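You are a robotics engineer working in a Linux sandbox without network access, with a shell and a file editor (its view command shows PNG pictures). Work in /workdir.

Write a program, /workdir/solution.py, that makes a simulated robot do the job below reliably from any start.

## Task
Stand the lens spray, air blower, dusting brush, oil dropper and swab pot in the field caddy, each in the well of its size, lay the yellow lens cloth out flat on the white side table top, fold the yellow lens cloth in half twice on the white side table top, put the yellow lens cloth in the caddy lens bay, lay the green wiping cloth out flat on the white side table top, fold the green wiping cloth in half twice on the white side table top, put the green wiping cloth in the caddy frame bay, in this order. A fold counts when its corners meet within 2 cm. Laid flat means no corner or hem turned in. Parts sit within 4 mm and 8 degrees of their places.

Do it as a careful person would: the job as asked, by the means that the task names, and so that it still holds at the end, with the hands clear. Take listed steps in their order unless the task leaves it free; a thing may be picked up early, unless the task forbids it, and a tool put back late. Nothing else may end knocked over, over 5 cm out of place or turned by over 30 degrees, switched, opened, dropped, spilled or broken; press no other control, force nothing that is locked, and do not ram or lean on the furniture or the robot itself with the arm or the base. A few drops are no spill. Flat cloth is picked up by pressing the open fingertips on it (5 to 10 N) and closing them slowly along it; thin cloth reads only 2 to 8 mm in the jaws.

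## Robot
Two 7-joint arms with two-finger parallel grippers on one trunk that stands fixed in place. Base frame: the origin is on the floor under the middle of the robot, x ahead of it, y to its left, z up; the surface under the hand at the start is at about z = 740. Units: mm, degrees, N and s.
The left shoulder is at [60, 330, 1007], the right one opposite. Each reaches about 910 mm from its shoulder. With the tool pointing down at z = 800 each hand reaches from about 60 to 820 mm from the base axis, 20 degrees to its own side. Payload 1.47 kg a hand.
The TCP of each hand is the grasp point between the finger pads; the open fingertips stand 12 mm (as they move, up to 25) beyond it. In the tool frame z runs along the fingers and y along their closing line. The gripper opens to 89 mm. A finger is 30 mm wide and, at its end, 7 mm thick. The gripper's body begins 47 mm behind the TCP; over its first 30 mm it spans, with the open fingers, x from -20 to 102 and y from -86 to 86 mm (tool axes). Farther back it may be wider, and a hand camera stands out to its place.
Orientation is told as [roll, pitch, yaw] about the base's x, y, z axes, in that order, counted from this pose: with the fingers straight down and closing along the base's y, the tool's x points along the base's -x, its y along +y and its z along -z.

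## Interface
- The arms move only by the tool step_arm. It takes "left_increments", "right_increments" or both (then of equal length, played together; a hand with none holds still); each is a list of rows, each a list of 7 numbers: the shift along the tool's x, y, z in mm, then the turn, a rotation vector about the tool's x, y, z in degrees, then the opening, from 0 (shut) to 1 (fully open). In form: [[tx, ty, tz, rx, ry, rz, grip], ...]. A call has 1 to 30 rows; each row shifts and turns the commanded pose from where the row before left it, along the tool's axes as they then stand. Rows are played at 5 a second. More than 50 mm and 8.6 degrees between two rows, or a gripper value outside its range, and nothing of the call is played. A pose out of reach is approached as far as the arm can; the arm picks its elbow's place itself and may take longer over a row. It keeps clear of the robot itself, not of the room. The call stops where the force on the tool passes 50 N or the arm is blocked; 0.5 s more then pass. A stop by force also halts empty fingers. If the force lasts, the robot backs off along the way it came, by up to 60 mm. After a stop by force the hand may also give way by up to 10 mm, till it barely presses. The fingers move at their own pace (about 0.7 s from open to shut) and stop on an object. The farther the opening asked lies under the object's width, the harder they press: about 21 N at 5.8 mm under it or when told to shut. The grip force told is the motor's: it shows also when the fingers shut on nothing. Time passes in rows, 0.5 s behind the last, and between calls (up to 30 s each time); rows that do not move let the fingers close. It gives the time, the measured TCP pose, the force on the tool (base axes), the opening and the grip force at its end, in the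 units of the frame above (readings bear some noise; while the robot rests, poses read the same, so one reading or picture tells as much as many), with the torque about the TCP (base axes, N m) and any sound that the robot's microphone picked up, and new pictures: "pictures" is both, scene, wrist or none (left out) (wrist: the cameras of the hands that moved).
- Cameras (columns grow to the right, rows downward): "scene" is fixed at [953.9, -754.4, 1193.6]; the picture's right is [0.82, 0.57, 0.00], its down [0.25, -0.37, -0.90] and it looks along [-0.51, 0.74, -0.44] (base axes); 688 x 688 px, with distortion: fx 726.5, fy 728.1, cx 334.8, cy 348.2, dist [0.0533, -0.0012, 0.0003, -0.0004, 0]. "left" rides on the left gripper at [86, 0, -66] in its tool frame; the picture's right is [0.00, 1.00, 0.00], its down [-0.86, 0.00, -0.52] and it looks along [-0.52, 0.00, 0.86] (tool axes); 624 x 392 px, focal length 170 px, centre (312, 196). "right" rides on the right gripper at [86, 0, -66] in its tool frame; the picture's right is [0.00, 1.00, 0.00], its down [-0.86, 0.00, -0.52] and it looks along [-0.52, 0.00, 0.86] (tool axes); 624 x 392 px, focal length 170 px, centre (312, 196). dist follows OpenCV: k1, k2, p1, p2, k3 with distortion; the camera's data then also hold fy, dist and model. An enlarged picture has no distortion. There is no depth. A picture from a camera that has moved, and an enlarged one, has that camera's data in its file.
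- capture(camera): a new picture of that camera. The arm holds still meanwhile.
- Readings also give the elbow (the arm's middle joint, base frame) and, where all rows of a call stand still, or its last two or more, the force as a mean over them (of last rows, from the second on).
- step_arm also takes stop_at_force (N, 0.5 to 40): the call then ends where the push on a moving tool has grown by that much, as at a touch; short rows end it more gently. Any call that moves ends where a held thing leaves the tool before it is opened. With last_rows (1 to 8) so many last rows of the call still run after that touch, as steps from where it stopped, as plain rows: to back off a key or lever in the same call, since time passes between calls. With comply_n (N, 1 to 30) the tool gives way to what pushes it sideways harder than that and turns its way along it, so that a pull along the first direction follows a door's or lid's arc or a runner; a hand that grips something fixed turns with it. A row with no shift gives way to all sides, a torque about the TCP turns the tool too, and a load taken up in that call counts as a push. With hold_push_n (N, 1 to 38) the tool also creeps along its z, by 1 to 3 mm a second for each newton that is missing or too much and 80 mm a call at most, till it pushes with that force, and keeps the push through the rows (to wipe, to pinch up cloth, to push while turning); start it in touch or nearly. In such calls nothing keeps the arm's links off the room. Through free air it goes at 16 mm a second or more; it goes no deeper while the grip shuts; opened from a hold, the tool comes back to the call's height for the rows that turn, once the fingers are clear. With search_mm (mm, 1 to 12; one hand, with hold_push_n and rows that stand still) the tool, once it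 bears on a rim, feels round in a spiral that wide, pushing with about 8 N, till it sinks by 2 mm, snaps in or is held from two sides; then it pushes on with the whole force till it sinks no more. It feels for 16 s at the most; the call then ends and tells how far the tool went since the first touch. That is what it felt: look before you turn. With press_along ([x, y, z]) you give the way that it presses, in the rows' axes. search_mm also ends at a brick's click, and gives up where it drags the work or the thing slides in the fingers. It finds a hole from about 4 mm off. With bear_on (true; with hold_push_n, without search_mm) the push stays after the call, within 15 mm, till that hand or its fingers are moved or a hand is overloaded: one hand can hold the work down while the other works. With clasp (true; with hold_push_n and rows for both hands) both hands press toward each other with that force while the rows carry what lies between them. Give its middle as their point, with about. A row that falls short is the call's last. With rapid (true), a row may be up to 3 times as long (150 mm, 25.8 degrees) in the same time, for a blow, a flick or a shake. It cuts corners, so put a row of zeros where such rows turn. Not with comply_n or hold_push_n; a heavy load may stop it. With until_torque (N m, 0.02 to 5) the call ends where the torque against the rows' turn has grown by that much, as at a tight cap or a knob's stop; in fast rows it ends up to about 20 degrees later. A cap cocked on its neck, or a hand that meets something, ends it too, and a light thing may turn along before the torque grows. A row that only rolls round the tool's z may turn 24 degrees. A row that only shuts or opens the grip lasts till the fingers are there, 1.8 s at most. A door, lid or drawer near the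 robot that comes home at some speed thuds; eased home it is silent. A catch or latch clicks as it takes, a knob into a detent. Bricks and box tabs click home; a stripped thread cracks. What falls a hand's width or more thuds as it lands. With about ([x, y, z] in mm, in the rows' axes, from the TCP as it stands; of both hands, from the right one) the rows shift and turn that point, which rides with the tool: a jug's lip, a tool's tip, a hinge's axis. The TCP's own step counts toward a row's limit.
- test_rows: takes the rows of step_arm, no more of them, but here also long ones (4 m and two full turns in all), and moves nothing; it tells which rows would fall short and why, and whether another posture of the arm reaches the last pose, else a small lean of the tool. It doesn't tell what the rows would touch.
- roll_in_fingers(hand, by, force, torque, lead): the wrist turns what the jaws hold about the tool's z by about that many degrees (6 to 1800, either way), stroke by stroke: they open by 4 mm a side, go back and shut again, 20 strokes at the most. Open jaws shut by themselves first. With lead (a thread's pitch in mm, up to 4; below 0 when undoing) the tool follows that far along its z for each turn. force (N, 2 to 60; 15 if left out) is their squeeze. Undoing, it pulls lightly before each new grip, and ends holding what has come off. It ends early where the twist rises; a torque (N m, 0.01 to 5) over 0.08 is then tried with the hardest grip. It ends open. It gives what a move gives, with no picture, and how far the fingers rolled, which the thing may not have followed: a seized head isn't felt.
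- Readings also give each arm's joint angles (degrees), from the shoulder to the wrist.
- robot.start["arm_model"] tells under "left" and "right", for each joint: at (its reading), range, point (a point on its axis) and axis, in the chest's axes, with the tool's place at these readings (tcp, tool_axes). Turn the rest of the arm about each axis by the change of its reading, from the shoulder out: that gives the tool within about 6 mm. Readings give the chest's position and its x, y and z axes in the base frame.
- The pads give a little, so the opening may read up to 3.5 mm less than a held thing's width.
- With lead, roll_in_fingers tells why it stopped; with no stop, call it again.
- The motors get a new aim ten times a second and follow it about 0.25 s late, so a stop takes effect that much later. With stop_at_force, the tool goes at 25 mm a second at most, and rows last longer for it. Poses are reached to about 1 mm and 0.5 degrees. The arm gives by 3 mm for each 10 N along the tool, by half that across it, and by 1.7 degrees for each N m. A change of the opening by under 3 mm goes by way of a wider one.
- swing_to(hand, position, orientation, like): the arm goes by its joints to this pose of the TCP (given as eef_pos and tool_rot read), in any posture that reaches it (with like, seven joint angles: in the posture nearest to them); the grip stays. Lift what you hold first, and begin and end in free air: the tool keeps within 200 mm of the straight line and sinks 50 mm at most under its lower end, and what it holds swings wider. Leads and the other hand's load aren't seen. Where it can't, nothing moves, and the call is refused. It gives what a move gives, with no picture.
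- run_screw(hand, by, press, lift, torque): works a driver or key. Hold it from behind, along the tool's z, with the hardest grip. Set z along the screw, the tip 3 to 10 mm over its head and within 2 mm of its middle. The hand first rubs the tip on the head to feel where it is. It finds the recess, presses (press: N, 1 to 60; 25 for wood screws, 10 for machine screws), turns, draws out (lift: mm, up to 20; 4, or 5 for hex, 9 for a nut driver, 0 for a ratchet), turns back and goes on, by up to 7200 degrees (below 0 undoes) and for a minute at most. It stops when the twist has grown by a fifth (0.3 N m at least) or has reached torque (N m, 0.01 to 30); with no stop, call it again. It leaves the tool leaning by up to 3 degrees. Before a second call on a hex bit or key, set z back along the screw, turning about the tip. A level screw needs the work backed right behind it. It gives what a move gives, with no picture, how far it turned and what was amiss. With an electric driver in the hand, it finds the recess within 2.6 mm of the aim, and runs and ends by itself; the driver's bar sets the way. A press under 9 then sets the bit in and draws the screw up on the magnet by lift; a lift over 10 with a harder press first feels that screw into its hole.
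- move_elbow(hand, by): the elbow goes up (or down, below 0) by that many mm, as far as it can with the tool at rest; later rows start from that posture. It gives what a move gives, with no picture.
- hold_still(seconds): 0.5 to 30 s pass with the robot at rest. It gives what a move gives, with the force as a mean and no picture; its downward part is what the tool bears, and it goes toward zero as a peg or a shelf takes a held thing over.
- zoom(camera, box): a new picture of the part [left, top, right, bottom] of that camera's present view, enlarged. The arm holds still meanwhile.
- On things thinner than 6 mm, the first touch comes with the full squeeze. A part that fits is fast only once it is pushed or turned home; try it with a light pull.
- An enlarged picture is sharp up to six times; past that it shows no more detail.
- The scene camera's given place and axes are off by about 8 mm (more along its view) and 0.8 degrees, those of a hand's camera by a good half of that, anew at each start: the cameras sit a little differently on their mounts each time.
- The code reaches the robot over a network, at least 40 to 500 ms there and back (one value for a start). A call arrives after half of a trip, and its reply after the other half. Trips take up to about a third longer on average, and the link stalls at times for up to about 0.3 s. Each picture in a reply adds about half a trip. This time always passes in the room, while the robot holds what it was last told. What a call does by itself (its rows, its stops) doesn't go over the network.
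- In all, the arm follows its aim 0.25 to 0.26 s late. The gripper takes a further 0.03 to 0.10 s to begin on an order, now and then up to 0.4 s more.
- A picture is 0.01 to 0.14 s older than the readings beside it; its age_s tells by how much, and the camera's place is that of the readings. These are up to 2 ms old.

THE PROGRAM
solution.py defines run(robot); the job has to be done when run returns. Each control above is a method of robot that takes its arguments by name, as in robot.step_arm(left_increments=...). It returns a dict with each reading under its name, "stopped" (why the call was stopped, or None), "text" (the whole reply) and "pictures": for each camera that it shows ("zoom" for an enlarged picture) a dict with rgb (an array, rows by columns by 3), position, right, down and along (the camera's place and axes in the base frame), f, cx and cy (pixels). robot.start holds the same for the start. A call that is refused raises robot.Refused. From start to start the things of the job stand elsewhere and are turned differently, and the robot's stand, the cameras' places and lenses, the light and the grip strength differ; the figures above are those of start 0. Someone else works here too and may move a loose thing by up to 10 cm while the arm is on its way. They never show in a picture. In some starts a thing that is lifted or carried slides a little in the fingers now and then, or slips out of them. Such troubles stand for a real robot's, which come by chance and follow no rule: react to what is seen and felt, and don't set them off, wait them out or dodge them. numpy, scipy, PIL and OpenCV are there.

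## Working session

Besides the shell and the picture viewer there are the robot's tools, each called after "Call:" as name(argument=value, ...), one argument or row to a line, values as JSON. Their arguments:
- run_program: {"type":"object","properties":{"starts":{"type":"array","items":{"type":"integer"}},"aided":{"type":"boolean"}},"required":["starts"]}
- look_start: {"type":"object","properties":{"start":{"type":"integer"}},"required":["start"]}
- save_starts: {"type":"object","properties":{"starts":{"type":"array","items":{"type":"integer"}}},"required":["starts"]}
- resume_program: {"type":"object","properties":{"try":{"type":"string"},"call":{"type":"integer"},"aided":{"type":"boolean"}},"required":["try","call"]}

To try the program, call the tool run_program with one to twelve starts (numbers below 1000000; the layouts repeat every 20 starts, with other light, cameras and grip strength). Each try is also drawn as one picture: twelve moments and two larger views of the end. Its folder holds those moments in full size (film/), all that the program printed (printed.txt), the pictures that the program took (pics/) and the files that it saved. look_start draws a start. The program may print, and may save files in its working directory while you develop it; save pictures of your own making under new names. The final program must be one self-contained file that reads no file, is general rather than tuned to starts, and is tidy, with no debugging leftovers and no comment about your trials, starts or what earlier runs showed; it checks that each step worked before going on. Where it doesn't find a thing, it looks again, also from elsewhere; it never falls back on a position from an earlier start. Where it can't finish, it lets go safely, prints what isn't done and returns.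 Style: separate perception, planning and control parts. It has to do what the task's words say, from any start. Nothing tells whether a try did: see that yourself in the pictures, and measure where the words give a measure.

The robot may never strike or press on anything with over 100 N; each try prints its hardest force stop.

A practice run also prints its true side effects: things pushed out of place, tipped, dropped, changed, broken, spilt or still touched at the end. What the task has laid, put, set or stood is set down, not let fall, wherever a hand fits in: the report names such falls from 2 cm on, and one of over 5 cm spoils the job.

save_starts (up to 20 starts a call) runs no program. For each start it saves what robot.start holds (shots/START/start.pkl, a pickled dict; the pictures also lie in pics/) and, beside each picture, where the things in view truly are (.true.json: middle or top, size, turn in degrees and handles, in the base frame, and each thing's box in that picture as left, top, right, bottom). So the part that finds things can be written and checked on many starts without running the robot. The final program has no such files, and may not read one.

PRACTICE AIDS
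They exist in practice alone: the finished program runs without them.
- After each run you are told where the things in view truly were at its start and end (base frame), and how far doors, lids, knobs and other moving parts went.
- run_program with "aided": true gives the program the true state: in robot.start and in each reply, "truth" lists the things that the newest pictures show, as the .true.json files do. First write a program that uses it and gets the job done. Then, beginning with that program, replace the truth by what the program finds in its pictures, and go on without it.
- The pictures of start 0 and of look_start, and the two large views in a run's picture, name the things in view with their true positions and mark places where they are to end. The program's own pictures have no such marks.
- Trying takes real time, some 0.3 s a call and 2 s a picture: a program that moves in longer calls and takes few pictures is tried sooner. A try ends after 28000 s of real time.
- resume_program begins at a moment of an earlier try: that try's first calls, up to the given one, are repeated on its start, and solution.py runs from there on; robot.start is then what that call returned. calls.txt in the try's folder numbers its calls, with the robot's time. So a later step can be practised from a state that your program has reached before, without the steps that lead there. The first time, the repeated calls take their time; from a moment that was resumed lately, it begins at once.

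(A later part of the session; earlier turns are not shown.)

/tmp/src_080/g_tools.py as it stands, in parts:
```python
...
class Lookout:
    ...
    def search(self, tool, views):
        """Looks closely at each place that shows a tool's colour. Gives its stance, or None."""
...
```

Call:
run_program(
  starts=[220,221,222,224,227,228,229,230,233,235,236,238],
  aided=true,
)

```text
start 220: the program ran to its end; ended at 1083 s after 445 calls; force stops 0; side effects: none; picture: runs/082_start220/film.png
truly, at the start (base frame, mm): dusting brush middle [456.0, 71.0, 785.0], turned 96.0 degrees; lens spray middle [407.0, -5.0, 790.0], turned -105.0 degrees; oil dropper middle [397.0, 150.0, 772.0], turned -116.0 degrees; air blower middle [592.0, 2.0, 799.0], turned -49.0 degrees; swab pot middle [536.0, 107.0, 780.0], turned -38.0 degrees; yellow lens cloth middle [467.0, 313.0, 755.0], its own corners [[390.0, 346.0, 741.0], [441.0, 320.0, 741.0], [547.0, 216.0, 741.0], [405.0, 313.0, 760.0]], 27% lying open; white side table top top [610.0, 98.0, 740.0], turned -90.0 degrees; caddy lens bay top [444.0, -177.0, 744.0], turned -90.0 degrees; green wiping cloth middle [615.0, 322.0, 757.0], its own corners [[648.0, 371.0, 741.0], [671.0, 303.0, 742.0], [655.0, 305.0, 780.0], [521.0, 347.0, 741.0]], 26% lying open; caddy frame bay top [609.0, -177.0, 744.0], turned -90.0 degrees; field caddy middle [588.0, -177.0, 757.0], turned -90.0 degrees; stub aerial middle [545.0, -349.0, 795.0], turned -90.0 degrees; stub aerial middle [545.0, -393.0, 795.0], turned -90.0 degrees; green key cap middle [383.0, -365.0, 775.0], turned -90.0 degrees; round cell middle [485.0, -415.0, 781.0], turned -90.0 degrees; round cell middle [433.0, -415.0, 781.0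], turned -90.0 degrees
truly, at the end (base frame, mm): dusting brush middle [715.0, -118.0, 789.0], turned -167.0 degrees; lens spray middle [715.0, -178.0, 793.0], turned -136.0 degrees; oil dropper middle [715.0, -237.0, 776.0], turned -162.0 degrees; air blower middle [780.0, -134.0, 803.0], turned -66.0 degrees; swab pot middle [779.0, -220.0, 784.0], turned -86.0 degrees; yellow lens cloth middle [444.0, -171.0, 749.0], its own corners [[386.0, -220.0, 761.0], [383.0, -228.0, 758.0], [379.0, -231.0, 745.0], [398.0, -227.0, 755.0]], 26% lying open; white side table top top [610.0, 98.0, 740.0], turned -90.0 degrees; caddy lens bay top [444.0, -177.0, 744.0], turned -90.0 degrees; green wiping cloth middle [613.0, -173.0, 749.0], its own corners [[550.0, -231.0, 746.0], [562.0, -237.0, 745.0], [560.0, -229.0, 745.0], [562.0, -234.0, 755.0]], 26% lying open; caddy frame bay top [609.0, -177.0, 744.0], turned -90.0 degrees; green key cap middle [383.0, -365.0, 775.0], turned -90.0 degrees; stub aerial middle [545.0, -349.0, 795.0], turned -90.0 degrees; red key cap middle [383.0, -415.0, 775.0], turned -90.0 degrees; field caddy middle [588.0, -177.0, 757.0], turned -90.0 degrees; round cell middle [433.0, -415.0, 781.0], turned -90.0 degrees; round cell middle [485.0, -415.0, 781.0], turned -90.0 degrees
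truly, parts that move: servo tester switch turns from -22 (shut) to 22 (open) degrees: -22 at the start, -22 to -22 on the way, -22 at the end; bench scale tare button slides from 0 (shut) to 2 (open) mm: -0 at the start, -0 to -0 on the way, -0 at the end

start 221: the program ran to its end; ended at 1047 s after 462 calls; force stops 0; side effects: none; picture: runs/082_start221/film.png
truly, at the start (base frame, mm): dusting brush middle [451.0, 97.0, 785.0], turned 59.0 degrees; lens spray middle [601.0, 63.0, 790.0], turned 105.0 degrees; oil dropper middle [577.0, 140.0, 772.0], turned -123.0 degrees; air blower middle [456.0, 20.0, 799.0], turned -97.0 degrees; swab pot middle [531.0, 72.0, 780.0], turned 120.0 degrees; yellow lens cloth middle [517.0, 313.0, 755.0], its own corners [[440.0, 347.0, 741.0], [491.0, 320.0, 741.0], [597.0, 216.0, 741.0], [455.0, 314.0, 760.0]], 27% lying open; white side table top top [660.0, 99.0, 740.0], turned -90.0 degrees; caddy lens bay top [494.0, -177.0, 744.0], turned -90.0 degrees; green wiping cloth middle [664.0, 323.0, 757.0], its own corners [[698.0, 371.0, 741.0], [721.0, 303.0, 742.0], [705.0, 306.0, 780.0], [571.0, 348.0, 741.0]], 26% lying open; caddy frame bay top [659.0, -177.0, 744.0], turned -90.0 degrees; field caddy middle [638.0, -177.0, 757.0], turned -90.0 degrees; green key cap middle [433.0, -365.0, 775.0], turned -90.0 degrees; stub aerial middle [595.0, -349.0, 795.0], turned -90.0 degrees; stub aerial middle [595.0, -393.0, 795.0], turned -90.0 degrees; round cell middle [483.0, -415.0, 781.0], turned -90.0 degrees; red key cap middle [433.0, -415.0, 775.0], turned -90.0 degrees
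truly, at the end (base frame, mm): dusting brush middle [765.0, -117.0, 789.0], turned -1.0 degrees; lens spray middle [767.0, -176.0, 793.0], turned 121.0 degrees; oil dropper middle [766.0, -237.0, 776.0], turned -173.0 degrees; air blower middle [829.0, -134.0, 803.0], turned -124.0 degrees; swab pot middle [830.0, -221.0, 784.0], turned 69.0 degrees; yellow lens cloth middle [461.0, -160.0, 760.0], its own corners [[436.0, -46.0, 741.0], [436.0, -229.0, 745.0], [454.0, -248.0, 751.0], [360.0, -166.0, 742.0]], 35% lying open; white side table top top [660.0, 99.0, 740.0], turned -90.0 degrees; caddy lens bay top [494.0, -177.0, 744.0], turned -90.0 degrees; green wiping cloth middle [677.0, -169.0, 750.0], its own corners [[620.0, -220.0, 758.0], [612.0, -214.0, 760.0], [608.0, -220.0, 754.0], [632.0, -204.0, 754.0]], 25% lying open; caddy frame bay top [659.0, -177.0, 744.0], turned -90.0 degrees; field caddy middle [638.0, -177.0, 757.0], turned -90.0 degrees; stub aerial middle [595.0, -349.0, 795.0], turned -90.0 degrees; bench scale middle [745.0, -385.0, 769.0], turned -90.0 degrees; stub aerial middle [595.0, -393.0, 795.0], turned -90.0 degrees; bench scale tare button middle [666.0, -434.0, 779.0], slid to -0.0 (shut 0.0, open 2.0); stub aerial middle [595.0, -437.0, 795.0], turned -90.0 degrees
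truly, parts that move: bench scale tare button slides from 0 (shut) to 2 (open) mm: -0 at the start, -0 to -0 on the way, -0 at the end; servo tester switch turns from -22 (shut) to 22 (open) degrees: -22 at the start, -22 to -22 on the way, -22 at the end

start 222: the program ran to its end; ended at 925 s after 419 calls; force stops 0; side effects: none; picture: runs/082_start222/film.png
truly, at the start (base frame, mm): dusting brush middle [517.0, 192.0, 785.0], turned 102.0 degrees; lens spray middle [575.0, -49.0, 790.0], turned 116.0 degrees; oil dropper middle [390.0, 39.0, 772.0], turned -101.0 degrees; air blower middle [649.0, 73.0, 799.0], turned -11.0 degrees; swab pot middle [495.0, 6.0, 780.0], turned 53.0 degrees; yellow lens cloth middle [517.0, 313.0, 755.0], its own corners [[440.0, 346.0, 741.0], [491.0, 320.0, 741.0], [597.0, 216.0, 741.0], [455.0, 313.0, 760.0]], 27% lying open; white side table top top [660.0, 98.0, 740.0], turned -90.0 degrees; caddy lens bay top [494.0, -177.0, 744.0], turned -90.0 degrees; green wiping cloth middle [665.0, 322.0, 757.0], its own corners [[698.0, 371.0, 741.0], [721.0, 303.0, 742.0], [705.0, 305.0, 780.0], [571.0, 347.0, 741.0]], 26% lying open; caddy frame bay top [659.0, -177.0, 744.0], turned -90.0 degrees; green key cap middle [433.0, -365.0, 775.0], turned -90.0 degrees; field caddy middle [638.0, -177.0, 757.0], turned -90.0 degrees; stub aerial middle [595.0, -349.0, 795.0], turned -90.0 degrees
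truly, at the end (base frame, mm): dusting brush middle [767.0, -116.0, 789.0], turned 55.0 degrees; lens spray middle [766.0, -178.0, 793.0], turned 55.0 degrees; oil dropper middle [766.0, -237.0, 776.0], turned -142.0 degrees; air blower middle [829.0, -134.0, 803.0], turned -31.0 degrees; swab pot middle [830.0, -220.0, 784.0], turned 8.0 degrees; yellow lens cloth middle [474.0, -154.0, 763.0], its own corners [[426.0, -73.0, 767.0], [457.0, -239.0, 755.0], [449.0, -248.0, 748.0], [428.0, -74.0, 773.0]], 28% lying open; white side table top top [660.0, 98.0, 740.0], turned -90.0 degrees; caddy lens bay top [494.0, -177.0, 744.0], turned -90.0 degrees; green wiping cloth middle [682.0, -177.0, 751.0], its own corners [[628.0, -253.0, 745.0], [626.0, -241.0, 745.0], [632.0, -232.0, 746.0], [635.0, -239.0, 745.0]], 25% lying open; caddy frame bay top [659.0, -177.0, 744.0], turned -90.0 degrees; field caddy middle [638.0, -177.0, 757.0], turned -90.0 degrees; stub aerial middle [595.0, -349.0, 795.0], turned -90.0 degrees; bench scale middle [745.0, -385.0, 769.0], turned -90.0 degrees; stub aerial middle [595.0, -393.0, 795.0], turned -90.0 degrees; bench scale tare button middle [666.0, -434.0, 779.0], slid to -0.0 (shut 0.0, open 2.0); stub aerial middle [595.0, -437.0, 795.0], turned -90.0 degrees
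truly, parts that move: bench scale tare button slides from 0 (shut) to 2 (open) mm: -0 at the start, -0 to -0 on the way, -0 at the end; servo tester switch turns from -22 (shut) to 22 (open) degrees: -22 at the start, -22 to -22 on the way, -22 at the end

start 224: the program ran to its end; ended at 937 s after 435 calls; force stops 0; side effects: none; picture: runs/082_start224/film.png
truly, at the start (base frame, mm): dusting brush middle [413.0, 228.0, 785.0], turned 14.0 degrees; lens spray middle [291.0, 83.0, 790.0], turned -129.0 degrees; oil dropper middle [365.0, 228.0, 772.0], turned 165.0 degrees; air blower middle [426.0, 86.0, 799.0], turned -48.0 degrees; swab pot middle [584.0, 158.0, 780.0], turned 41.0 degrees; yellow lens cloth middle [418.0, 413.0, 755.0], its own corners [[340.0, 447.0, 741.0], [391.0, 420.0, 741.0], [497.0, 316.0, 741.0], [355.0, 413.0, 760.0]], 27% lying open; white side table top top [560.0, 198.0, 740.0], turned -90.0 degrees; caddy lens bay top [394.0, -77.0, 744.0], turned -90.0 degrees; green wiping cloth middle [565.0, 422.0, 757.0], its own corners [[598.0, 471.0, 741.0], [621.0, 403.0, 742.0], [605.0, 405.0, 780.0], [471.0, 447.0, 741.0]], 26% lying open; caddy frame bay top [559.0, -77.0, 744.0], turned -90.0 degrees; field caddy middle [538.0, -77.0, 757.0], turned -90.0 degrees; stub aerial middle [495.0, -249.0, 795.0], turned -90.0 degrees; stub aerial middle [495.0, -293.0, 795.0], turned -90.0 degrees; green key cap middle [333.0, -265.0, 775.0], turned -90.0 degrees
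truly, at the end (base frame, mm): dusting brush middle [667.0, -17.0, 789.0], turned -1.0 degrees; lens spray middle [667.0, -77.0, 793.0], turned -177.0 degrees; oil dropper middle [667.0, -136.0, 776.0], turned 121.0 degrees; air blower middle [731.0, -34.0, 803.0], turned -83.0 degrees; swab pot middle [731.0, -119.0, 784.0], turned -4.0 degrees; yellow lens cloth middle [414.0, -73.0, 749.0], its own corners [[350.0, -135.0, 748.0], [364.0, -129.0, 744.0], [351.0, -129.0, 748.0], [358.0, -130.0, 749.0]], 25% lying open; white side table top top [560.0, 198.0, 740.0], turned -90.0 degrees; caddy lens bay top [394.0, -77.0, 744.0], turned -90.0 degrees; green wiping cloth middle [576.0, -71.0, 749.0], its own corners [[524.0, -127.0, 745.0], [529.0, -132.0, 758.0], [517.0, -131.0, 754.0], [521.0, -127.0, 750.0]], 25% lying open; caddy frame bay top [559.0, -77.0, 744.0], turned -90.0 degrees; green key cap middle [333.0, -265.0, 775.0], turned -90.0 degrees; stub aerial middle [495.0, -249.0, 795.0], turned -90.0 degrees; field caddy middle [538.0, -77.0, 757.0], turned -90.0 degrees; round cell middle [383.0, -315.0, 781.0], turned -90.0 degrees; red key cap middle [333.0, -315.0, 775.0], turned -90.0 degrees; stub aerial middle [495.0, -293.0, 795.0], turned -90.0 degrees
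truly, parts that move: bench scale tare button slides from 0 (shut) to 2 (open) mm: -0 at the start, -0 to -0 on the way, -0 at the end; servo tester switch turns from -22 (shut) to 22 (open) degrees: -22 at the start, -22 to -22 on the way, -22 at the end

start 227: the program ran to its end; ended at 1151 s after 507 calls; force stops 2, the hardest at 68 N; side effects: none; picture: runs/082_start227/film.png
truly, at the start (base frame, mm): dusting brush middle [555.0, 133.0, 785.0], turned 59.0 degrees; lens spray middle [365.0, 235.0, 790.0], turned -18.0 degrees; oil dropper middle [402.0, 67.0, 772.0], turned -84.0 degrees; air blower middle [455.0, -2.0, 799.0], turned 161.0 degrees; swab pot middle [581.0, -31.0, 780.0], turned 153.0 degrees; yellow lens cloth middle [467.0, 313.0, 755.0], its own corners [[390.0, 346.0, 741.0], [441.0, 320.0, 741.0], [547.0, 216.0, 741.0], [405.0, 313.0, 760.0]], 27% lying open; white side table top top [610.0, 98.0, 740.0], turned -90.0 degrees; caddy lens bay top [444.0, -177.0, 744.0], turned -90.0 degrees; green wiping cloth middle [615.0, 322.0, 757.0], its own corners [[648.0, 371.0, 741.0], [671.0, 303.0, 742.0], [655.0, 305.0, 780.0], [521.0, 347.0, 741.0]], 26% lying open; caddy frame bay top [609.0, -177.0, 744.0], turned -90.0 degrees; field caddy middle [588.0, -177.0, 757.0], turned -90.0 degrees; stub aerial middle [545.0, -349.0, 795.0], turned -90.0 degrees; green key cap middle [383.0, -365.0, 775.0], turned -90.0 degrees; stub aerial middle [545.0, -393.0, 795.0], turned -90.0 degrees; round cell middle [433.0, -415.0, 781.0], turned -90.0 degrees; round cell middle [485.0, -415.0, 781.0], turned -90.0 degrees
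truly, at the end (base frame, mm): dusting brush middle [716.0, -116.0, 789.0], turned 13.0 degrees; lens spray middle [716.0, -178.0, 793.0], turned -66.0 degrees; oil dropper middle [715.0, -238.0, 776.0], turned -126.0 degrees; air blower middle [780.0, -134.0, 803.0], turned 137.0 degrees; swab pot middle [781.0, -221.0, 784.0], turned 117.0 degrees; yellow lens cloth middle [517.0, 77.0, 742.0], its own corners [[637.0, 208.0, 746.0], [652.0, -34.0, 745.0], [404.0, -56.0, 746.0], [384.0, 189.0, 741.0]], 94% lying open; white side table top top [610.0, 98.0, 740.0], turned -90.0 degrees; caddy lens bay top [444.0, -177.0, 744.0], turned -90.0 degrees; green wiping cloth middle [631.0, -174.0, 752.0], its own corners [[570.0, -239.0, 746.0], [572.0, -237.0, 745.0], [575.0, -238.0, 745.0], [586.0, -229.0, 745.0]], 25% lying open; caddy frame bay top [609.0, -177.0, 744.0], turned -90.0 degrees; green key cap middle [383.0, -365.0, 775.0], turned -90.0 degrees; red key cap middle [383.0, -415.0, 775.0], turned -90.0 degrees; round cell middle [433.0, -415.0, 781.0], turned -90.0 degrees; round cell middle [485.0, -415.0, 781.0], turned -90.0 degrees; menu knob middle [383.0, -467.0, 778.0], turned -90.0 degrees; stub aerial middle [545.0, -349.0, 795.0], turned -90.0 degrees
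truly, parts that move: bench scale tare button slides from 0 (shut) to 2 (open) mm: -0 at the start, -0 to -0 on the way, -0 at the end; servo tester switch turns from -22 (shut) to 22 (open) degrees: -22 at the start, -22 to -22 on the way, -22 at the end

start 228: the program ran to its end; ended at 719 s after 348 calls; force stops 0; side effects: none; picture: runs/082_start228/film.png
truly, at the start (base frame, mm): dusting brush middle [279.0, -22.0, 785.0], turned -9.0 degrees; lens spray middle [399.0, 25.0, 790.0], turned -123.0 degrees; oil dropper middle [564.0, 3.0, 772.0], turned 16.0 degrees; air blower middle [466.0, -20.0, 799.0], turned 77.0 degrees; swab pot middle [322.0, 143.0, 780.0], turned 116.0 degrees; yellow lens cloth middle [367.0, 313.0, 755.0], its own corners [[290.0, 347.0, 741.0], [341.0, 320.0, 741.0], [447.0, 216.0, 741.0], [305.0, 313.0, 760.0]], 27% lying open; white side table top top [510.0, 98.0, 740.0], turned -90.0 degrees; caddy lens bay top [344.0, -177.0, 744.0], turned -90.0 degrees; green wiping cloth middle [515.0, 322.0, 757.0], its own corners [[548.0, 371.0, 741.0], [571.0, 303.0, 742.0], [555.0, 305.0, 780.0], [421.0, 347.0, 741.0]], 26% lying open; caddy frame bay top [509.0, -177.0, 744.0], turned -90.0 degrees; field caddy middle [488.0, -177.0, 757.0], turned -90.0 degrees; stub aerial middle [445.0, -349.0, 795.0], turned -90.0 degrees; stub aerial middle [445.0, -393.0, 795.0], turned -90.0 degrees; bench scale middle [595.0, -385.0, 769.0], turned -90.0 degrees; stub aerial middle [445.0, -437.0, 795.0], turned -90.0 degrees; round cell middle [385.0, -415.0, 781.0], turned -90.0 degrees
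truly, at the end (base frame, mm): dusting brush middle [616.0, -118.0, 789.0], turned -33.0 degrees; lens spray middle [617.0, -178.0, 793.0], turned -153.0 degrees; oil dropper middle [615.0, -238.0, 776.0], turned -8.0 degrees; air blower middle [680.0, -134.0, 803.0], turned 58.0 degrees; swab pot middle [680.0, -221.0, 784.0], turned 49.0 degrees; yellow lens cloth middle [348.0, -168.0, 748.0], its own corners [[267.0, -219.0, 745.0], [292.0, -203.0, 747.0], [287.0, -212.0, 757.0], [283.0, -226.0, 745.0]], 27% lying open; white side table top top [510.0, 98.0, 740.0], turned -90.0 degrees; caddy lens bay top [344.0, -177.0, 744.0], turned -90.0 degrees; green wiping cloth middle [519.0, -180.0, 749.0], its own corners [[479.0, -252.0, 752.0], [467.0, -242.0, 750.0], [465.0, -249.0, 747.0], [459.0, -245.0, 745.0]], 26% lying open; caddy frame bay top [509.0, -177.0, 744.0], turned -90.0 degrees; green key cap middle [283.0, -365.0, 775.0], turned -90.0 degrees; stub aerial middle [445.0, -349.0, 795.0], turned -90.0 degrees; field caddy middle [488.0, -177.0, 757.0], turned -90.0 degrees; red key cap middle [283.0, -415.0, 775.0], turned -90.0 degrees; round cell middle [333.0, -415.0, 781.0], turned -90.0 degrees; round cell middle [385.0, -415.0, 781.0], turned -90.0 degrees
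truly, parts that move: bench scale tare button slides from 0 (shut) to 2 (open) mm: -0 at the start, -0 to -0 on the way, -0 at the end; servo tester switch turns from -22 (shut) to 22 (open) degrees: -22 at the start, -22 to -22 on the way, -22 at the end

start 229: the program ran to its end; ended at 1098 s after 524 calls; force stops 0; side effects: none; picture: runs/082_start229/film.png
truly, at the start (base frame, mm): dusting brush middle [457.0, 141.0, 785.0], turned -69.0 degrees; lens spray middle [427.0, 4.0, 790.0], turned -84.0 degrees; oil dropper middle [349.0, 75.0, 772.0], turned 46.0 degrees; air blower middle [348.0, 9.0, 799.0], turned 62.0 degrees; swab pot middle [599.0, 5.0, 780.0], turned 141.0 degrees; yellow lens cloth middle [417.0, 313.0, 755.0], its own corners [[340.0, 347.0, 741.0], [391.0, 320.0, 741.0], [497.0, 216.0, 741.0], [355.0, 314.0, 760.0]], 27% lying open; white side table top top [560.0, 99.0, 740.0], turned -90.0 degrees; caddy lens bay top [394.0, -177.0, 744.0], turned -90.0 degrees; green wiping cloth middle [564.0, 323.0, 757.0], its own corners [[598.0, 371.0, 741.0], [621.0, 303.0, 742.0], [605.0, 306.0, 780.0], [471.0, 348.0, 741.0]], 26% lying open; caddy frame bay top [559.0, -177.0, 744.0], turned -90.0 degrees; field caddy middle [538.0, -177.0, 757.0], turned -90.0 degrees; stub aerial middle [495.0, -349.0, 795.0], turned -90.0 degrees; stub aerial middle [495.0, -393.0, 795.0], turned -90.0 degrees; green key cap middle [333.0, -365.0, 775.0], turned -90.0 degrees; round cell middle [435.0, -415.0, 781.0], turned -90.0 degrees; round cell middle [383.0, -415.0, 781.0], turned -90.0 degrees
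truly, at the end (base frame, mm): dusting brush middle [665.0, -116.0, 789.0], turned -119.0 degrees; lens spray middle [665.0, -177.0, 793.0], turned -162.0 degrees; oil dropper middle [666.0, -237.0, 776.0], turned -1.0 degrees; air blower middle [730.0, -135.0, 803.0], turned 29.0 degrees; swab pot middle [729.0, -220.0, 784.0], turned 103.0 degrees; yellow lens cloth middle [398.0, -170.0, 748.0], its own corners [[339.0, -234.0, 752.0], [340.0, -232.0, 746.0], [340.0, -229.0, 745.0], [349.0, -227.0, 753.0]], 25% lying open; white side table top top [560.0, 99.0, 740.0], turned -90.0 degrees; caddy lens bay top [394.0, -177.0, 744.0], turned -90.0 degrees; green wiping cloth middle [550.0, -137.0, 761.0], its own corners [[501.0, -73.0, 741.0], [597.0, -65.0, 760.0], [504.0, -227.0, 748.0], [510.0, -217.0, 749.0]], 33% lying open; caddy frame bay top [559.0, -177.0, 744.0], turned -90.0 degrees; green key cap middle [333.0, -365.0, 775.0], turned -90.0 degrees; stub aerial middle [495.0, -349.0, 795.0], turned -90.0 degrees; red key cap middle [333.0, -415.0, 775.0], turned -90.0 degrees; field caddy middle [538.0, -177.0, 757.0], turned -90.0 degrees; round cell middle [383.0, -415.0, 781.0], turned -90.0 degrees; round cell middle [435.0, -415.0, 781.0], turned -90.0 degrees
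truly, parts that move: bench scale tare button slides from 0 (shut) to 2 (open) mm: -0 at the start, -0 to -0 on the way, -0 at the end; servo tester switch turns from -22 (shut) to 22 (open) degrees: -22 at the start, -22 to -22 on the way, -22 at the end

start 230: the program ran to its end; ended at 749 s after 379 calls; force stops 0; side effects: none; picture: runs/082_start230/film.png
truly, at the start (base frame, mm): dusting brush middle [457.0, 147.0, 785.0], turned 90.0 degrees; lens spray middle [321.0, 61.0, 790.0], turned 78.0 degrees; oil dropper middle [476.0, 104.0, 772.0], turned 117.0 degrees; air blower middle [485.0, 39.0, 799.0], turned 68.0 degrees; swab pot middle [537.0, 178.0, 780.0], turned -178.0 degrees; yellow lens cloth middle [368.0, 363.0, 755.0], its own corners [[290.0, 397.0, 741.0], [341.0, 370.0, 741.0], [447.0, 266.0, 741.0], [305.0, 363.0, 760.0]], 27% lying open; white side table top top [510.0, 148.0, 740.0], turned -90.0 degrees; caddy lens bay top [344.0, -127.0, 744.0], turned -90.0 degrees; green wiping cloth middle [515.0, 372.0, 757.0], its own corners [[548.0, 421.0, 741.0], [571.0, 353.0, 742.0], [555.0, 355.0, 780.0], [421.0, 397.0, 741.0]], 26% lying open; caddy frame bay top [509.0, -127.0, 744.0], turned -90.0 degrees; field caddy middle [488.0, -127.0, 757.0], turned -90.0 degrees; stub aerial middle [445.0, -299.0, 795.0], turned -90.0 degrees; stub aerial middle [445.0, -343.0, 795.0], turned -90.0 degrees; bench scale middle [595.0, -335.0, 769.0], turned -90.0 degrees; green key cap middle [283.0, -315.0, 775.0], turned -90.0 degrees; round cell middle [385.0, -365.0, 781.0], turned -90.0 degrees
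truly, at the end (base frame, mm): dusting brush middle [615.0, -66.0, 789.0], turned 97.0 degrees; lens spray middle [616.0, -126.0, 793.0], turned 37.0 degrees; oil dropper middle [616.0, -187.0, 776.0], turned 87.0 degrees; air blower middle [680.0, -83.0, 803.0], turned 44.0 degrees; swab pot middle [679.0, -169.0, 784.0], turned 130.0 degrees; yellow lens cloth middle [347.0, -126.0, 748.0], its own corners [[290.0, -186.0, 747.0], [291.0, -188.0, 747.0], [279.0, -188.0, 745.0], [303.0, -186.0, 753.0]], 26% lying open; white side table top top [510.0, 148.0, 740.0], turned -90.0 degrees; caddy lens bay top [344.0, -127.0, 744.0], turned -90.0 degrees; green wiping cloth middle [533.0, -126.0, 751.0], its own corners [[481.0, -191.0, 748.0], [483.0, -192.0, 746.0], [485.0, -179.0, 745.0], [489.0, -171.0, 745.0]], 24% lying open; caddy frame bay top [509.0, -127.0, 744.0], turned -90.0 degrees; green key cap middle [283.0, -315.0, 775.0], turned -90.0 degrees; stub aerial middle [445.0, -299.0, 795.0], turned -90.0 degrees; red key cap middle [283.0, -365.0, 775.0], turned -90.0 degrees; round cell middle [333.0, -365.0, 781.0], turned -90.0 degrees; field caddy middle [488.0, -127.0, 757.0], turned -90.0 degrees; round cell middle [385.0, -365.0, 781.0], turned -90.0 degrees
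truly, parts that move: bench scale tare button slides from 0 (shut) to 2 (open) mm: -0 at the start, -0 to -0 on the way, -0 at the end; servo tester switch turns from -22 (shut) to 22 (open) degrees: -22 at the start, -22 to -22 on the way, -22 at the end

start 233: the program ran to its end; ended at 1272 s after 598 calls; force stops 0; side effects: none; picture: runs/082_start233/film.png
truly, at the start (base frame, mm): dusting brush middle [289.0, 144.0, 785.0], turned -170.0 degrees; lens spray middle [535.0, 258.0, 790.0], turned -53.0 degrees; oil dropper middle [529.0, 30.0, 772.0], turned 128.0 degrees; air blower middle [389.0, 33.0, 799.0], turned 58.0 degrees; swab pot middle [367.0, 131.0, 780.0], turned 51.0 degrees; yellow lens cloth middle [418.0, 363.0, 755.0], its own corners [[340.0, 397.0, 741.0], [391.0, 370.0, 741.0], [497.0, 266.0, 741.0], [355.0, 363.0, 760.0]], 27% lying open; white side table top top [560.0, 148.0, 740.0], turned -90.0 degrees; caddy lens bay top [394.0, -127.0, 744.0], turned -90.0 degrees; green wiping cloth middle [565.0, 372.0, 757.0], its own corners [[598.0, 421.0, 741.0], [621.0, 353.0, 742.0], [605.0, 355.0, 780.0], [471.0, 397.0, 741.0]], 26% lying open; caddy frame bay top [559.0, -127.0, 744.0], turned -90.0 degrees; field caddy middle [538.0, -127.0, 757.0], turned -90.0 degrees; stub aerial middle [495.0, -299.0, 795.0], turned -90.0 degrees; stub aerial middle [495.0, -343.0, 795.0], turned -90.0 degrees; green key cap middle [333.0, -315.0, 775.0], turned -90.0 degrees; round cell middle [435.0, -365.0, 781.0], turned -90.0 degrees; round cell middle [383.0, -365.0, 781.0], turned -90.0 degrees
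truly, at the end (base frame, mm): dusting brush middle [665.0, -68.0, 789.0], turned 127.0 degrees; lens spray middle [665.0, -128.0, 793.0], turned -91.0 degrees; oil dropper middle [667.0, -187.0, 776.0], turned 104.0 degrees; air blower middle [731.0, -85.0, 803.0], turned 26.0 degrees; swab pot middle [729.0, -171.0, 784.0], turned -13.0 degrees; yellow lens cloth middle [395.0, -132.0, 750.0], its own corners [[339.0, -190.0, 748.0], [352.0, -184.0, 760.0], [346.0, -200.0, 749.0], [344.0, -194.0, 752.0]], 24% lying open; white side table top top [560.0, 148.0, 740.0], turned -90.0 degrees; caddy lens bay top [394.0, -127.0, 744.0], turned -90.0 degrees; green wiping cloth middle [575.0, -127.0, 750.0], its own corners [[531.0, -191.0, 761.0], [526.0, -183.0, 762.0], [520.0, -201.0, 756.0], [525.0, -195.0, 746.0]], 27% lying open; caddy frame bay top [559.0, -127.0, 744.0], turned -90.0 degrees; green key cap middle [333.0, -315.0, 775.0], turned -90.0 degrees; stub aerial middle [495.0, -299.0, 795.0], turned -90.0 degrees; red key cap middle [333.0, -365.0, 775.0], turned -90.0 degrees; round cell middle [383.0, -365.0, 781.0], turned -90.0 degrees; field caddy middle [538.0, -127.0, 757.0], turned -90.0 degrees; round cell middle [435.0, -365.0, 781.0], turned -90.0 degrees
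truly, parts that move: bench scale tare button slides from 0 (shut) to 2 (open) mm: -0 at the start, -0 to -0 on the way, -0 at the end; servo tester switch turns from -22 (shut) to 22 (open) degrees: -22 at the start, -22 to -22 on the way, -22 at the end

start 235: the program ran to its end; ended at 929 s after 425 calls; force stops 0; side effects: none; picture: runs/082_start235/film.png
truly, at the start (base frame, mm): dusting brush middle [611.0, 57.0, 785.0], turned -136.0 degrees; lens spray middle [406.0, 125.0, 790.0], turned 36.0 degrees; oil dropper middle [377.0, 57.0, 772.0], turned 60.0 degrees; air blower middle [231.0, 172.0, 799.0], turned 30.0 degrees; swab pot middle [484.0, 82.0, 780.0], turned 10.0 degrees; yellow lens cloth middle [368.0, 363.0, 755.0], its own corners [[290.0, 397.0, 741.0], [341.0, 370.0, 741.0], [447.0, 266.0, 741.0], [305.0, 363.0, 760.0]], 27% lying open; white side table top top [510.0, 148.0, 740.0], turned -90.0 degrees; caddy lens bay top [344.0, -127.0, 744.0], turned -90.0 degrees; green wiping cloth middle [515.0, 372.0, 757.0], its own corners [[548.0, 421.0, 741.0], [571.0, 353.0, 742.0], [555.0, 355.0, 780.0], [421.0, 397.0, 741.0]], 26% lying open; caddy frame bay top [509.0, -127.0, 744.0], turned -90.0 degrees; field caddy middle [488.0, -127.0, 757.0], turned -90.0 degrees; stub aerial middle [445.0, -299.0, 795.0], turned -90.0 degrees; stub aerial middle [445.0, -343.0, 795.0], turned -90.0 degrees; green key cap middle [283.0, -315.0, 775.0], turned -90.0 degrees; round cell middle [385.0, -365.0, 781.0], turned -90.0 degrees; round cell middle [333.0, -365.0, 781.0], turned -90.0 degrees
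truly, at the end (base frame, mm): dusting brush middle [616.0, -67.0, 789.0], turned -178.0 degrees; lens spray middle [615.0, -127.0, 793.0], turned 8.0 degrees; oil dropper middle [617.0, -187.0, 776.0], turned 23.0 degrees; air blower middle [681.0, -84.0, 803.0], turned -26.0 degrees; swab pot middle [681.0, -169.0, 784.0], turned -41.0 degrees; yellow lens cloth middle [344.0, -124.0, 748.0], its own corners [[283.0, -184.0, 749.0], [292.0, -185.0, 745.0], [291.0, -181.0, 745.0], [291.0, -179.0, 754.0]], 25% lying open; white side table top top [510.0, 148.0, 740.0], turned -90.0 degrees; caddy lens bay top [344.0, -127.0, 744.0], turned -90.0 degrees; green wiping cloth middle [490.0, -84.0, 760.0], its own corners [[387.0, -9.0, 745.0], [499.0, -29.0, 741.0], [460.0, -198.0, 747.0], [472.0, -185.0, 749.0]], 37% lying open; caddy frame bay top [509.0, -127.0, 744.0], turned -90.0 degrees; green key cap middle [283.0, -315.0, 775.0], turned -90.0 degrees; stub aerial middle [445.0, -299.0, 795.0], turned -90.0 degrees; red key cap middle [283.0, -365.0, 775.0], turned -90.0 degrees; round cell middle [333.0, -365.0, 781.0], turned -90.0 degrees; field caddy middle [488.0, -127.0, 757.0], turned -90.0 degrees; round cell middle [385.0, -365.0, 781.0], turned -90.0 degrees
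truly, parts that move: bench scale tare button slides from 0 (shut) to 2 (open) mm: -0 at the start, -0 to -0 on the way, -0 at the end; servo tester switch turns from -22 (shut) to 22 (open) degrees: -22 at the start, -22 to -22 on the way, -22 at the end

start 236: the program ran to its end; ended at 897 s after 418 calls; force stops 0; side effects: none; picture: runs/082_start236/film.png
truly, at the start (base frame, mm): dusting brush middle [603.0, 123.0, 785.0], turned -54.0 degrees; lens spray middle [530.0, 166.0, 790.0], turned -25.0 degrees; oil dropper middle [424.0, 46.0, 772.0], turned 6.0 degrees; air blower middle [489.0, 44.0, 799.0], turned 77.0 degrees; swab pot middle [393.0, 107.0, 780.0], turned 102.0 degrees; yellow lens cloth middle [468.0, 363.0, 755.0], its own corners [[390.0, 396.0, 741.0], [441.0, 370.0, 741.0], [547.0, 266.0, 741.0], [405.0, 363.0, 760.0]], 27% lying open; white side table top top [610.0, 148.0, 740.0], turned -90.0 degrees; caddy lens bay top [444.0, -127.0, 744.0], turned -90.0 degrees; green wiping cloth middle [615.0, 372.0, 757.0], its own corners [[648.0, 421.0, 741.0], [671.0, 353.0, 742.0], [655.0, 355.0, 780.0], [521.0, 397.0, 741.0]], 26% lying open; caddy frame bay top [609.0, -127.0, 744.0], turned -90.0 degrees; field caddy middle [588.0, -127.0, 757.0], turned -90.0 degrees; stub aerial middle [545.0, -299.0, 795.0], turned -90.0 degrees; stub aerial middle [545.0, -343.0, 795.0], turned -90.0 degrees; green key cap middle [383.0, -315.0, 775.0], turned -90.0 degrees; round cell middle [485.0, -365.0, 781.0], turned -90.0 degrees; stub aerial middle [545.0, -387.0, 795.0], turned -90.0 degrees
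truly, at the end (base frame, mm): dusting brush middle [716.0, -68.0, 789.0], turned -97.0 degrees; lens spray middle [716.0, -128.0, 793.0], turned -60.0 degrees; oil dropper middle [715.0, -187.0, 776.0], turned -72.0 degrees; air blower middle [781.0, -85.0, 803.0], turned 50.0 degrees; swab pot middle [780.0, -171.0, 784.0], turned 41.0 degrees; yellow lens cloth middle [446.0, -120.0, 750.0], its own corners [[381.0, -167.0, 750.0], [376.0, -164.0, 747.0], [377.0, -184.0, 745.0], [395.0, -170.0, 749.0]], 25% lying open; white side table top top [610.0, 148.0, 740.0], turned -90.0 degrees; caddy lens bay top [444.0, -127.0, 744.0], turned -90.0 degrees; green wiping cloth middle [624.0, -125.0, 749.0], its own corners [[556.0, -190.0, 750.0], [568.0, -191.0, 745.0], [571.0, -182.0, 753.0], [579.0, -188.0, 752.0]], 27% lying open; caddy frame bay top [609.0, -127.0, 744.0], turned -90.0 degrees; green key cap middle [383.0, -315.0, 775.0], turned -90.0 degrees; stub aerial middle [545.0, -299.0, 795.0], turned -90.0 degrees; red key cap middle [383.0, -365.0, 775.0], turned -90.0 degrees; round cell middle [433.0, -365.0, 781.0], turned -90.0 degrees; field caddy middle [588.0, -127.0, 757.0], turned -90.0 degrees; round cell middle [485.0, -365.0, 781.0], turned -90.0 degrees
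truly, parts that move: bench scale tare button slides from 0 (shut) to 2 (open) mm: -0 at the start, -0 to -0 on the way, -0 at the end; servo tester switch turns from -22 (shut) to 22 (open) degrees: -22 at the start, -22 to -22 on the way, -22 at the end

start 238: the program ran to its end; ended at 1240 s after 536 calls; force stops 0; side effects: none; picture: runs/082_start238/film.png
truly, at the start (base frame, mm): dusting brush middle [655.0, 70.0, 785.0], turned 117.0 degrees; lens spray middle [527.0, 29.0, 790.0], turned -35.0 degrees; oil dropper middle [368.0, 113.0, 772.0], turned -62.0 degrees; air blower middle [424.0, 153.0, 799.0], turned 156.0 degrees; swab pot middle [423.0, 33.0, 780.0], turned 97.0 degrees; yellow lens cloth middle [467.0, 313.0, 755.0], its own corners [[390.0, 346.0, 741.0], [441.0, 320.0, 741.0], [547.0, 216.0, 741.0], [405.0, 313.0, 760.0]], 27% lying open; white side table top top [610.0, 98.0, 740.0], turned -90.0 degrees; caddy lens bay top [444.0, -177.0, 744.0], turned -90.0 degrees; green wiping cloth middle [615.0, 322.0, 757.0], its own corners [[648.0, 371.0, 741.0], [671.0, 303.0, 742.0], [655.0, 305.0, 780.0], [521.0, 347.0, 741.0]], 26% lying open; caddy frame bay top [609.0, -177.0, 744.0], turned -90.0 degrees; field caddy middle [588.0, -177.0, 757.0], turned -90.0 degrees; stub aerial middle [545.0, -349.0, 795.0], turned -90.0 degrees; green key cap middle [383.0, -365.0, 775.0], turned -90.0 degrees; stub aerial middle [545.0, -393.0, 795.0], turned -90.0 degrees; round cell middle [433.0, -415.0, 781.0], turned -90.0 degrees; round cell middle [485.0, -415.0, 781.0], turned -90.0 degrees
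truly, at the end (base frame, mm): dusting brush middle [716.0, -117.0, 789.0], turned 86.0 degrees; lens spray middle [717.0, -178.0, 793.0], turned -60.0 degrees; oil dropper middle [716.0, -237.0, 776.0], turned -95.0 degrees; air blower middle [781.0, -133.0, 803.0], turned 118.0 degrees; swab pot middle [780.0, -221.0, 784.0], turned 46.0 degrees; yellow lens cloth middle [414.0, -162.0, 764.0], its own corners [[325.0, -107.0, 744.0], [397.0, -77.0, 775.0], [378.0, -212.0, 747.0], [409.0, -242.0, 745.0]], 27% lying open; white side table top top [610.0, 98.0, 740.0], turned -90.0 degrees; caddy lens bay top [444.0, -177.0, 744.0], turned -90.0 degrees; green wiping cloth middle [624.0, -178.0, 751.0], its own corners [[572.0, -245.0, 745.0], [585.0, -227.0, 753.0], [567.0, -236.0, 752.0], [567.0, -233.0, 748.0]], 23% lying open; caddy frame bay top [609.0, -177.0, 744.0], turned -90.0 degrees; field caddy middle [588.0, -177.0, 757.0], turned -90.0 degrees; stub aerial middle [545.0, -349.0, 795.0], turned -90.0 degrees; bench scale middle [695.0, -385.0, 769.0], turned -90.0 degrees; stub aerial middle [545.0, -393.0, 795.0], turned -90.0 degrees; bench scale tare button middle [616.0, -434.0, 779.0], slid to -0.0 (shut 0.0, open 2.0); stub aerial middle [545.0, -437.0, 795.0], turned -90.0 degrees
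truly, parts that move: bench scale tare button slides from 0 (shut) to 2 (open) mm: -0 at the start, -0 to -0 on the way, -0 at the end; servo tester switch turns from -22 (shut) to 22 (open) degrees: -22 at the start, -22 to -22 on the way, -22 at the end
```

```bash
cd /workdir; cat > /tmp/s2.py <<'E'
import glob,re,sys,json,numpy as np
for d in sorted(glob.glob(f'/workdir/runs/{sys.argv[1]}*')):
    out=d[-3:]; last=None
    for l in open(d+'/printed.txt'):
        if 'SEEN' in l:
            m=re.search(r'SEEN (\w)\w+ (\d+) \[([\d.]+),([\d.]+)\]',l)
            if m[1]!=last: out+='\n   '+m[1]; last=m[1]
            a=int(m[2])/625; s=re.search(r'SP (\d+)/(\d+)',l); p=re.search(r'PAIRS (\d+)',l)
            out+=' %.0f'%a+(f'({s[2]}|{float(m[3]):.0f},{float(m[4]):.0f})' if s else f'({p[1]})' if p else '')
        elif '  smooth' in l: out+='~'
        elif 'unpatted' in l:
            s=re.search(r'SP (\d+)/(\d+)',l); out+=f' u{s[2]}' if s else ''
        elif 'STEP' in l:
            w=l.split(); i=w.index('STEP'); out+=f' <{w[i+1][0].upper()}{"+" if w[i+3]=="True" else "-"}@{w[0][1:]}>'
        elif ' TR ' in l: out+='{'+l.split(' TR ')[1].split()[0]+'}'
        elif 'no room' in l: out+=' nr'
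        elif 'not pinched' in l: out+=' x'
        elif 'STOP' in l: out+=' STOP'
        elif 'TROUBLE' in l or 'Error' in l or 'Stopped' in l: out+=' !!'+l.strip()[-50:]
        elif 'END' in l: out+=' '+l.strip()
    print(out)
E
python3 /tmp/s2.py 082
```

```text
220 STOP
   g 26 60 98 52(4) <H+@200> 27(21|133,133) <Q+@215> 27(19|130,134){XY} u14 27(13|130,132){E} 28(14|134,137) <P+@254>{P20} 28(15|132,139){XYb} nr 28(15|132,139){Eb}
   y 27 43 42 36 65 92~~ 94 99 51(5) <H+@385> 26(24|130,135) <Q+@399> 26(25|130,132){D} u31 25(27|128,133){Eb} 28(24|132,139) <P+@435>{P8} nr 28(22|134,139){XY} nr 28(22|132,140){Eb} [445 t1083 r1911] END
221
   g 26 59 80 80 98~~~ 100 99 51(17) <H+@185> 27(33|131,134) <Q+@199> 26(34|129,130){D} u24 26(26|130,132){Eb} 27(35|134,136) <P+@233>{P20} 27(29|134,135){XYs} nr 27(29|133,135){E}
   y 27 47 51 97~ 98 51(26) <H+@312> 26(52|136,138) <Q+@326> 26(52|136,138) 25(42) 55 90 93~~ 97 49(25) <H+@403> 26(31|126,135) <Q+@417> 26(31|127,135){XY} u29 26(23|128,135){E} 37 <P-@462>{P8} [462 t1047 r2241] END
222
   g 27 60 99~ STOP 101 51(10) <H+@132> 25(32|128,136) <Q+@146> u34 25(35|131,139){Eb} 26(35|132,139){XY} 27(21|131,142) <P+@187>{P20} nr 26(21|131,141){D} nr 27(21|132,142){Eb}
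   y 27 43 46 47 47 39 STOP 32 51 73 !!OUBLE the yellow lens cloth could not be laid flat 73 96~~ 97 49(20) <H+@362> 24(38|126,141) <Q+@376> 25(37|127,142){XY} u31 25(32|134,134){Eb} 32(14) <P-@419>{P20} [419 t925 r2052] END
224
   g 27 48 80 100~ 100 STOP 27(10) <H-@166> 27(10) 46 98~ 99 51(15) <H+@223> 26(13|129,129) <Q+@240> 26(12|129,129){XYb} 27(13|131,131) <P+@267>{P20} 27(15|130,133){D} nr 27(15|131,132){E}
   y 29 43 47 96~ 97 49(13) <H+@353> 25(32|126,134) <Q+@370> 25(32|125,134){XYs} u22 25(25|124,133){Eb} 28(14|131,137) <P+@411>{P20} 27(13|128,138){XY} u16 27(16|130,134){Eb} [435 t937 r1855] END
227
   g 26 50 71 96~~ 97 51(10) <H+@152> 26(30|127,133) <Q+@167> 26(27|127,133){XYs} STOP u27 26(28|127,135){E} 27(21|130,138) <P+@207>{P8} 27(25|128,138){XYb} u25 27(19|131,140){Eb}
   y 26 46 53 x 51 x STOP STOP 49 42 55 77 94~ 95 !!OUBLE the yellow lens cloth could not be laid flat 95 93~ STOP 94 95~ 96 88 84 78 79 89 94~ STOP~ STOP 96 !!OUBLE the yellow lens cloth could not be laid flat [507 t1151 r2370] END
228
   g 26 55 78 97~~ STOP 101 50(7) <H+@169> 26(15|128,131) <Q+@185> 26(12|129,131){XYb} u13 26(16|130,130){Eb} 28(25|134,139) <P+@225>{P20} nr 27(23|135,137){XY} nr 27(23|134,137){Eb}
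   y 28 39 92~~ 98 49(9) <H+@286> 24(23|125,132) <Q+@303> 25(23|126,132){XYb} u17 25(19|126,132){E} 29(30|141,143) <P+@344>{P8} nr nr 29(30|141,144){XY} nr 29(30|141,143){Eb} [348 t719 r1393] END
229
   g 26 61 97~~ 97 98~ 100 52(5) <H+@171> 27(24|134,137) <Q+@187> 27(20|132,134){XYb} u18 27(18|131,136){E} 37 <P-@229>{P8}
   y 26 39 37 40 62 93~~ 94 95~~ 96 94~~ 97 97~ 93 !!OUBLE the yellow lens cloth could not be laid flat 92 98 51(13) <H+@439> 26(19|130,130) <Q+@455> 26(18|129,130){XYb} u22 25(16|126,130){Eb} 26(18|130,131) <P+@500>{P20} 26(21|130,131){XYb} u18 26(12|130,130){Eb} [524 t1098 r2324] END
230
   g 27 59 74 99~ STOP 100 51(21) <H+@158> 26(21|129,136) <Q+@175> u31 26(31|129,137){Eb} 26(25|129,138){D} 27(21|129,140) <P+@209>{P20} nr 26(22|128,140){XYs} nr 26(22|128,140){E}
   y 30 43 47 89 98~ 99 51(7) <H+@318> 27(25|133,143) <Q+@334> 27(23|133,140){XY} u14 26(16|133,135){Eb} 27(25|131,135) <P+@375>{P20} nr 27(25|130,137){D} nr 27(25|130,136){E} [379 t748 r1422] END
233
   g 26 55 73 91~ STOP~ 93 101~ 102 52(5) <H+@190> 26(22|131,133) <Q+@207> u15 27(15|132,133){Eb} 27(16|131,134){XY} 29(20|139,141) <P+@247>{P20} nr 29(20|138,142){XY} nr 29(20|138,143){E}
   y 30 31 57 93~ 94 97~ STOP 98 50(13) <H+@373> 31(21) <Q-@388> 31(21) 46 49 49 59 92~~ 95 96~ STOP 98 50(8) <H+@536> 25(16|127,130) <Q+@554> 25(15|127,129){D} u16 25(14|126,128){Eb} 26(20|130,136) <P+@589>{P8} nr 26(20|128,138){XY} nr 26(20|127,139){E} [598 t1272 r2652] END
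235
   g 27 44 71 99~~ 97 99 52(8) <H+@190> 28(31|132,144) <Q+@205> 28(32|131,142){XYs} u20 27(20|133,138){Eb} 39 <P-@245>{P20}
   y 29 45 48 95~~ 97 99~ 101 52(7) <H+@357> 26(19|131,133) <Q+@372> u16 26(14|129,133){Eb} 26(14|127,134){XY} 27(16|132,133) <P+@413>{P20} 26(11|129,133){XYs} [425 t929 r1933] END
236
   g 27 61 85 97~ 92 100 52(7) <H+@173> 27(18|131,138) <Q+@188> u20 27(13|132,134){Eb} 30(21|141,142) <P+@215>{P8} 29(21|136,141){XYs} u24 29(24|135,138){Eb}
   y 29 40 40 79 93~~ 96 98 51(8) <H+@354> 26(22|128,131) <Q+@369> 26(20|128,128){XY} u17 25(18|128,129){Eb} 27(28|133,140) <P+@409>{P20} nr 27(23|134,137){XYs} nr 27(23|134,137){Eb} [418 t896 r1640] END
238
   g 27 60 69 81 90 91~~ 90 101 51(13) <H+@200> 31(89|156,165) <Q-@215> 31(89|157,164) 52 91~~~ 96 99~ 100 50(34) <H+@300> 25(32|127,135) <Q+@315> 25(29|128,132){XY} u21 25(21|128,131){Eb} 27(32|129,139) <P+@355>{P20} nr 26(24|129,136){XYs} nr 26(24|129,136){Eb}
   y 27 42 48 90~~~ 93 95~~ 96 100 51(9) <H+@479> 26(41|132,138) <Q+@494> 26(39|132,137){XYs} u36 26(38|134,135){E} 31 <P-@536>{P20} [536 t1239 r2496] END
```

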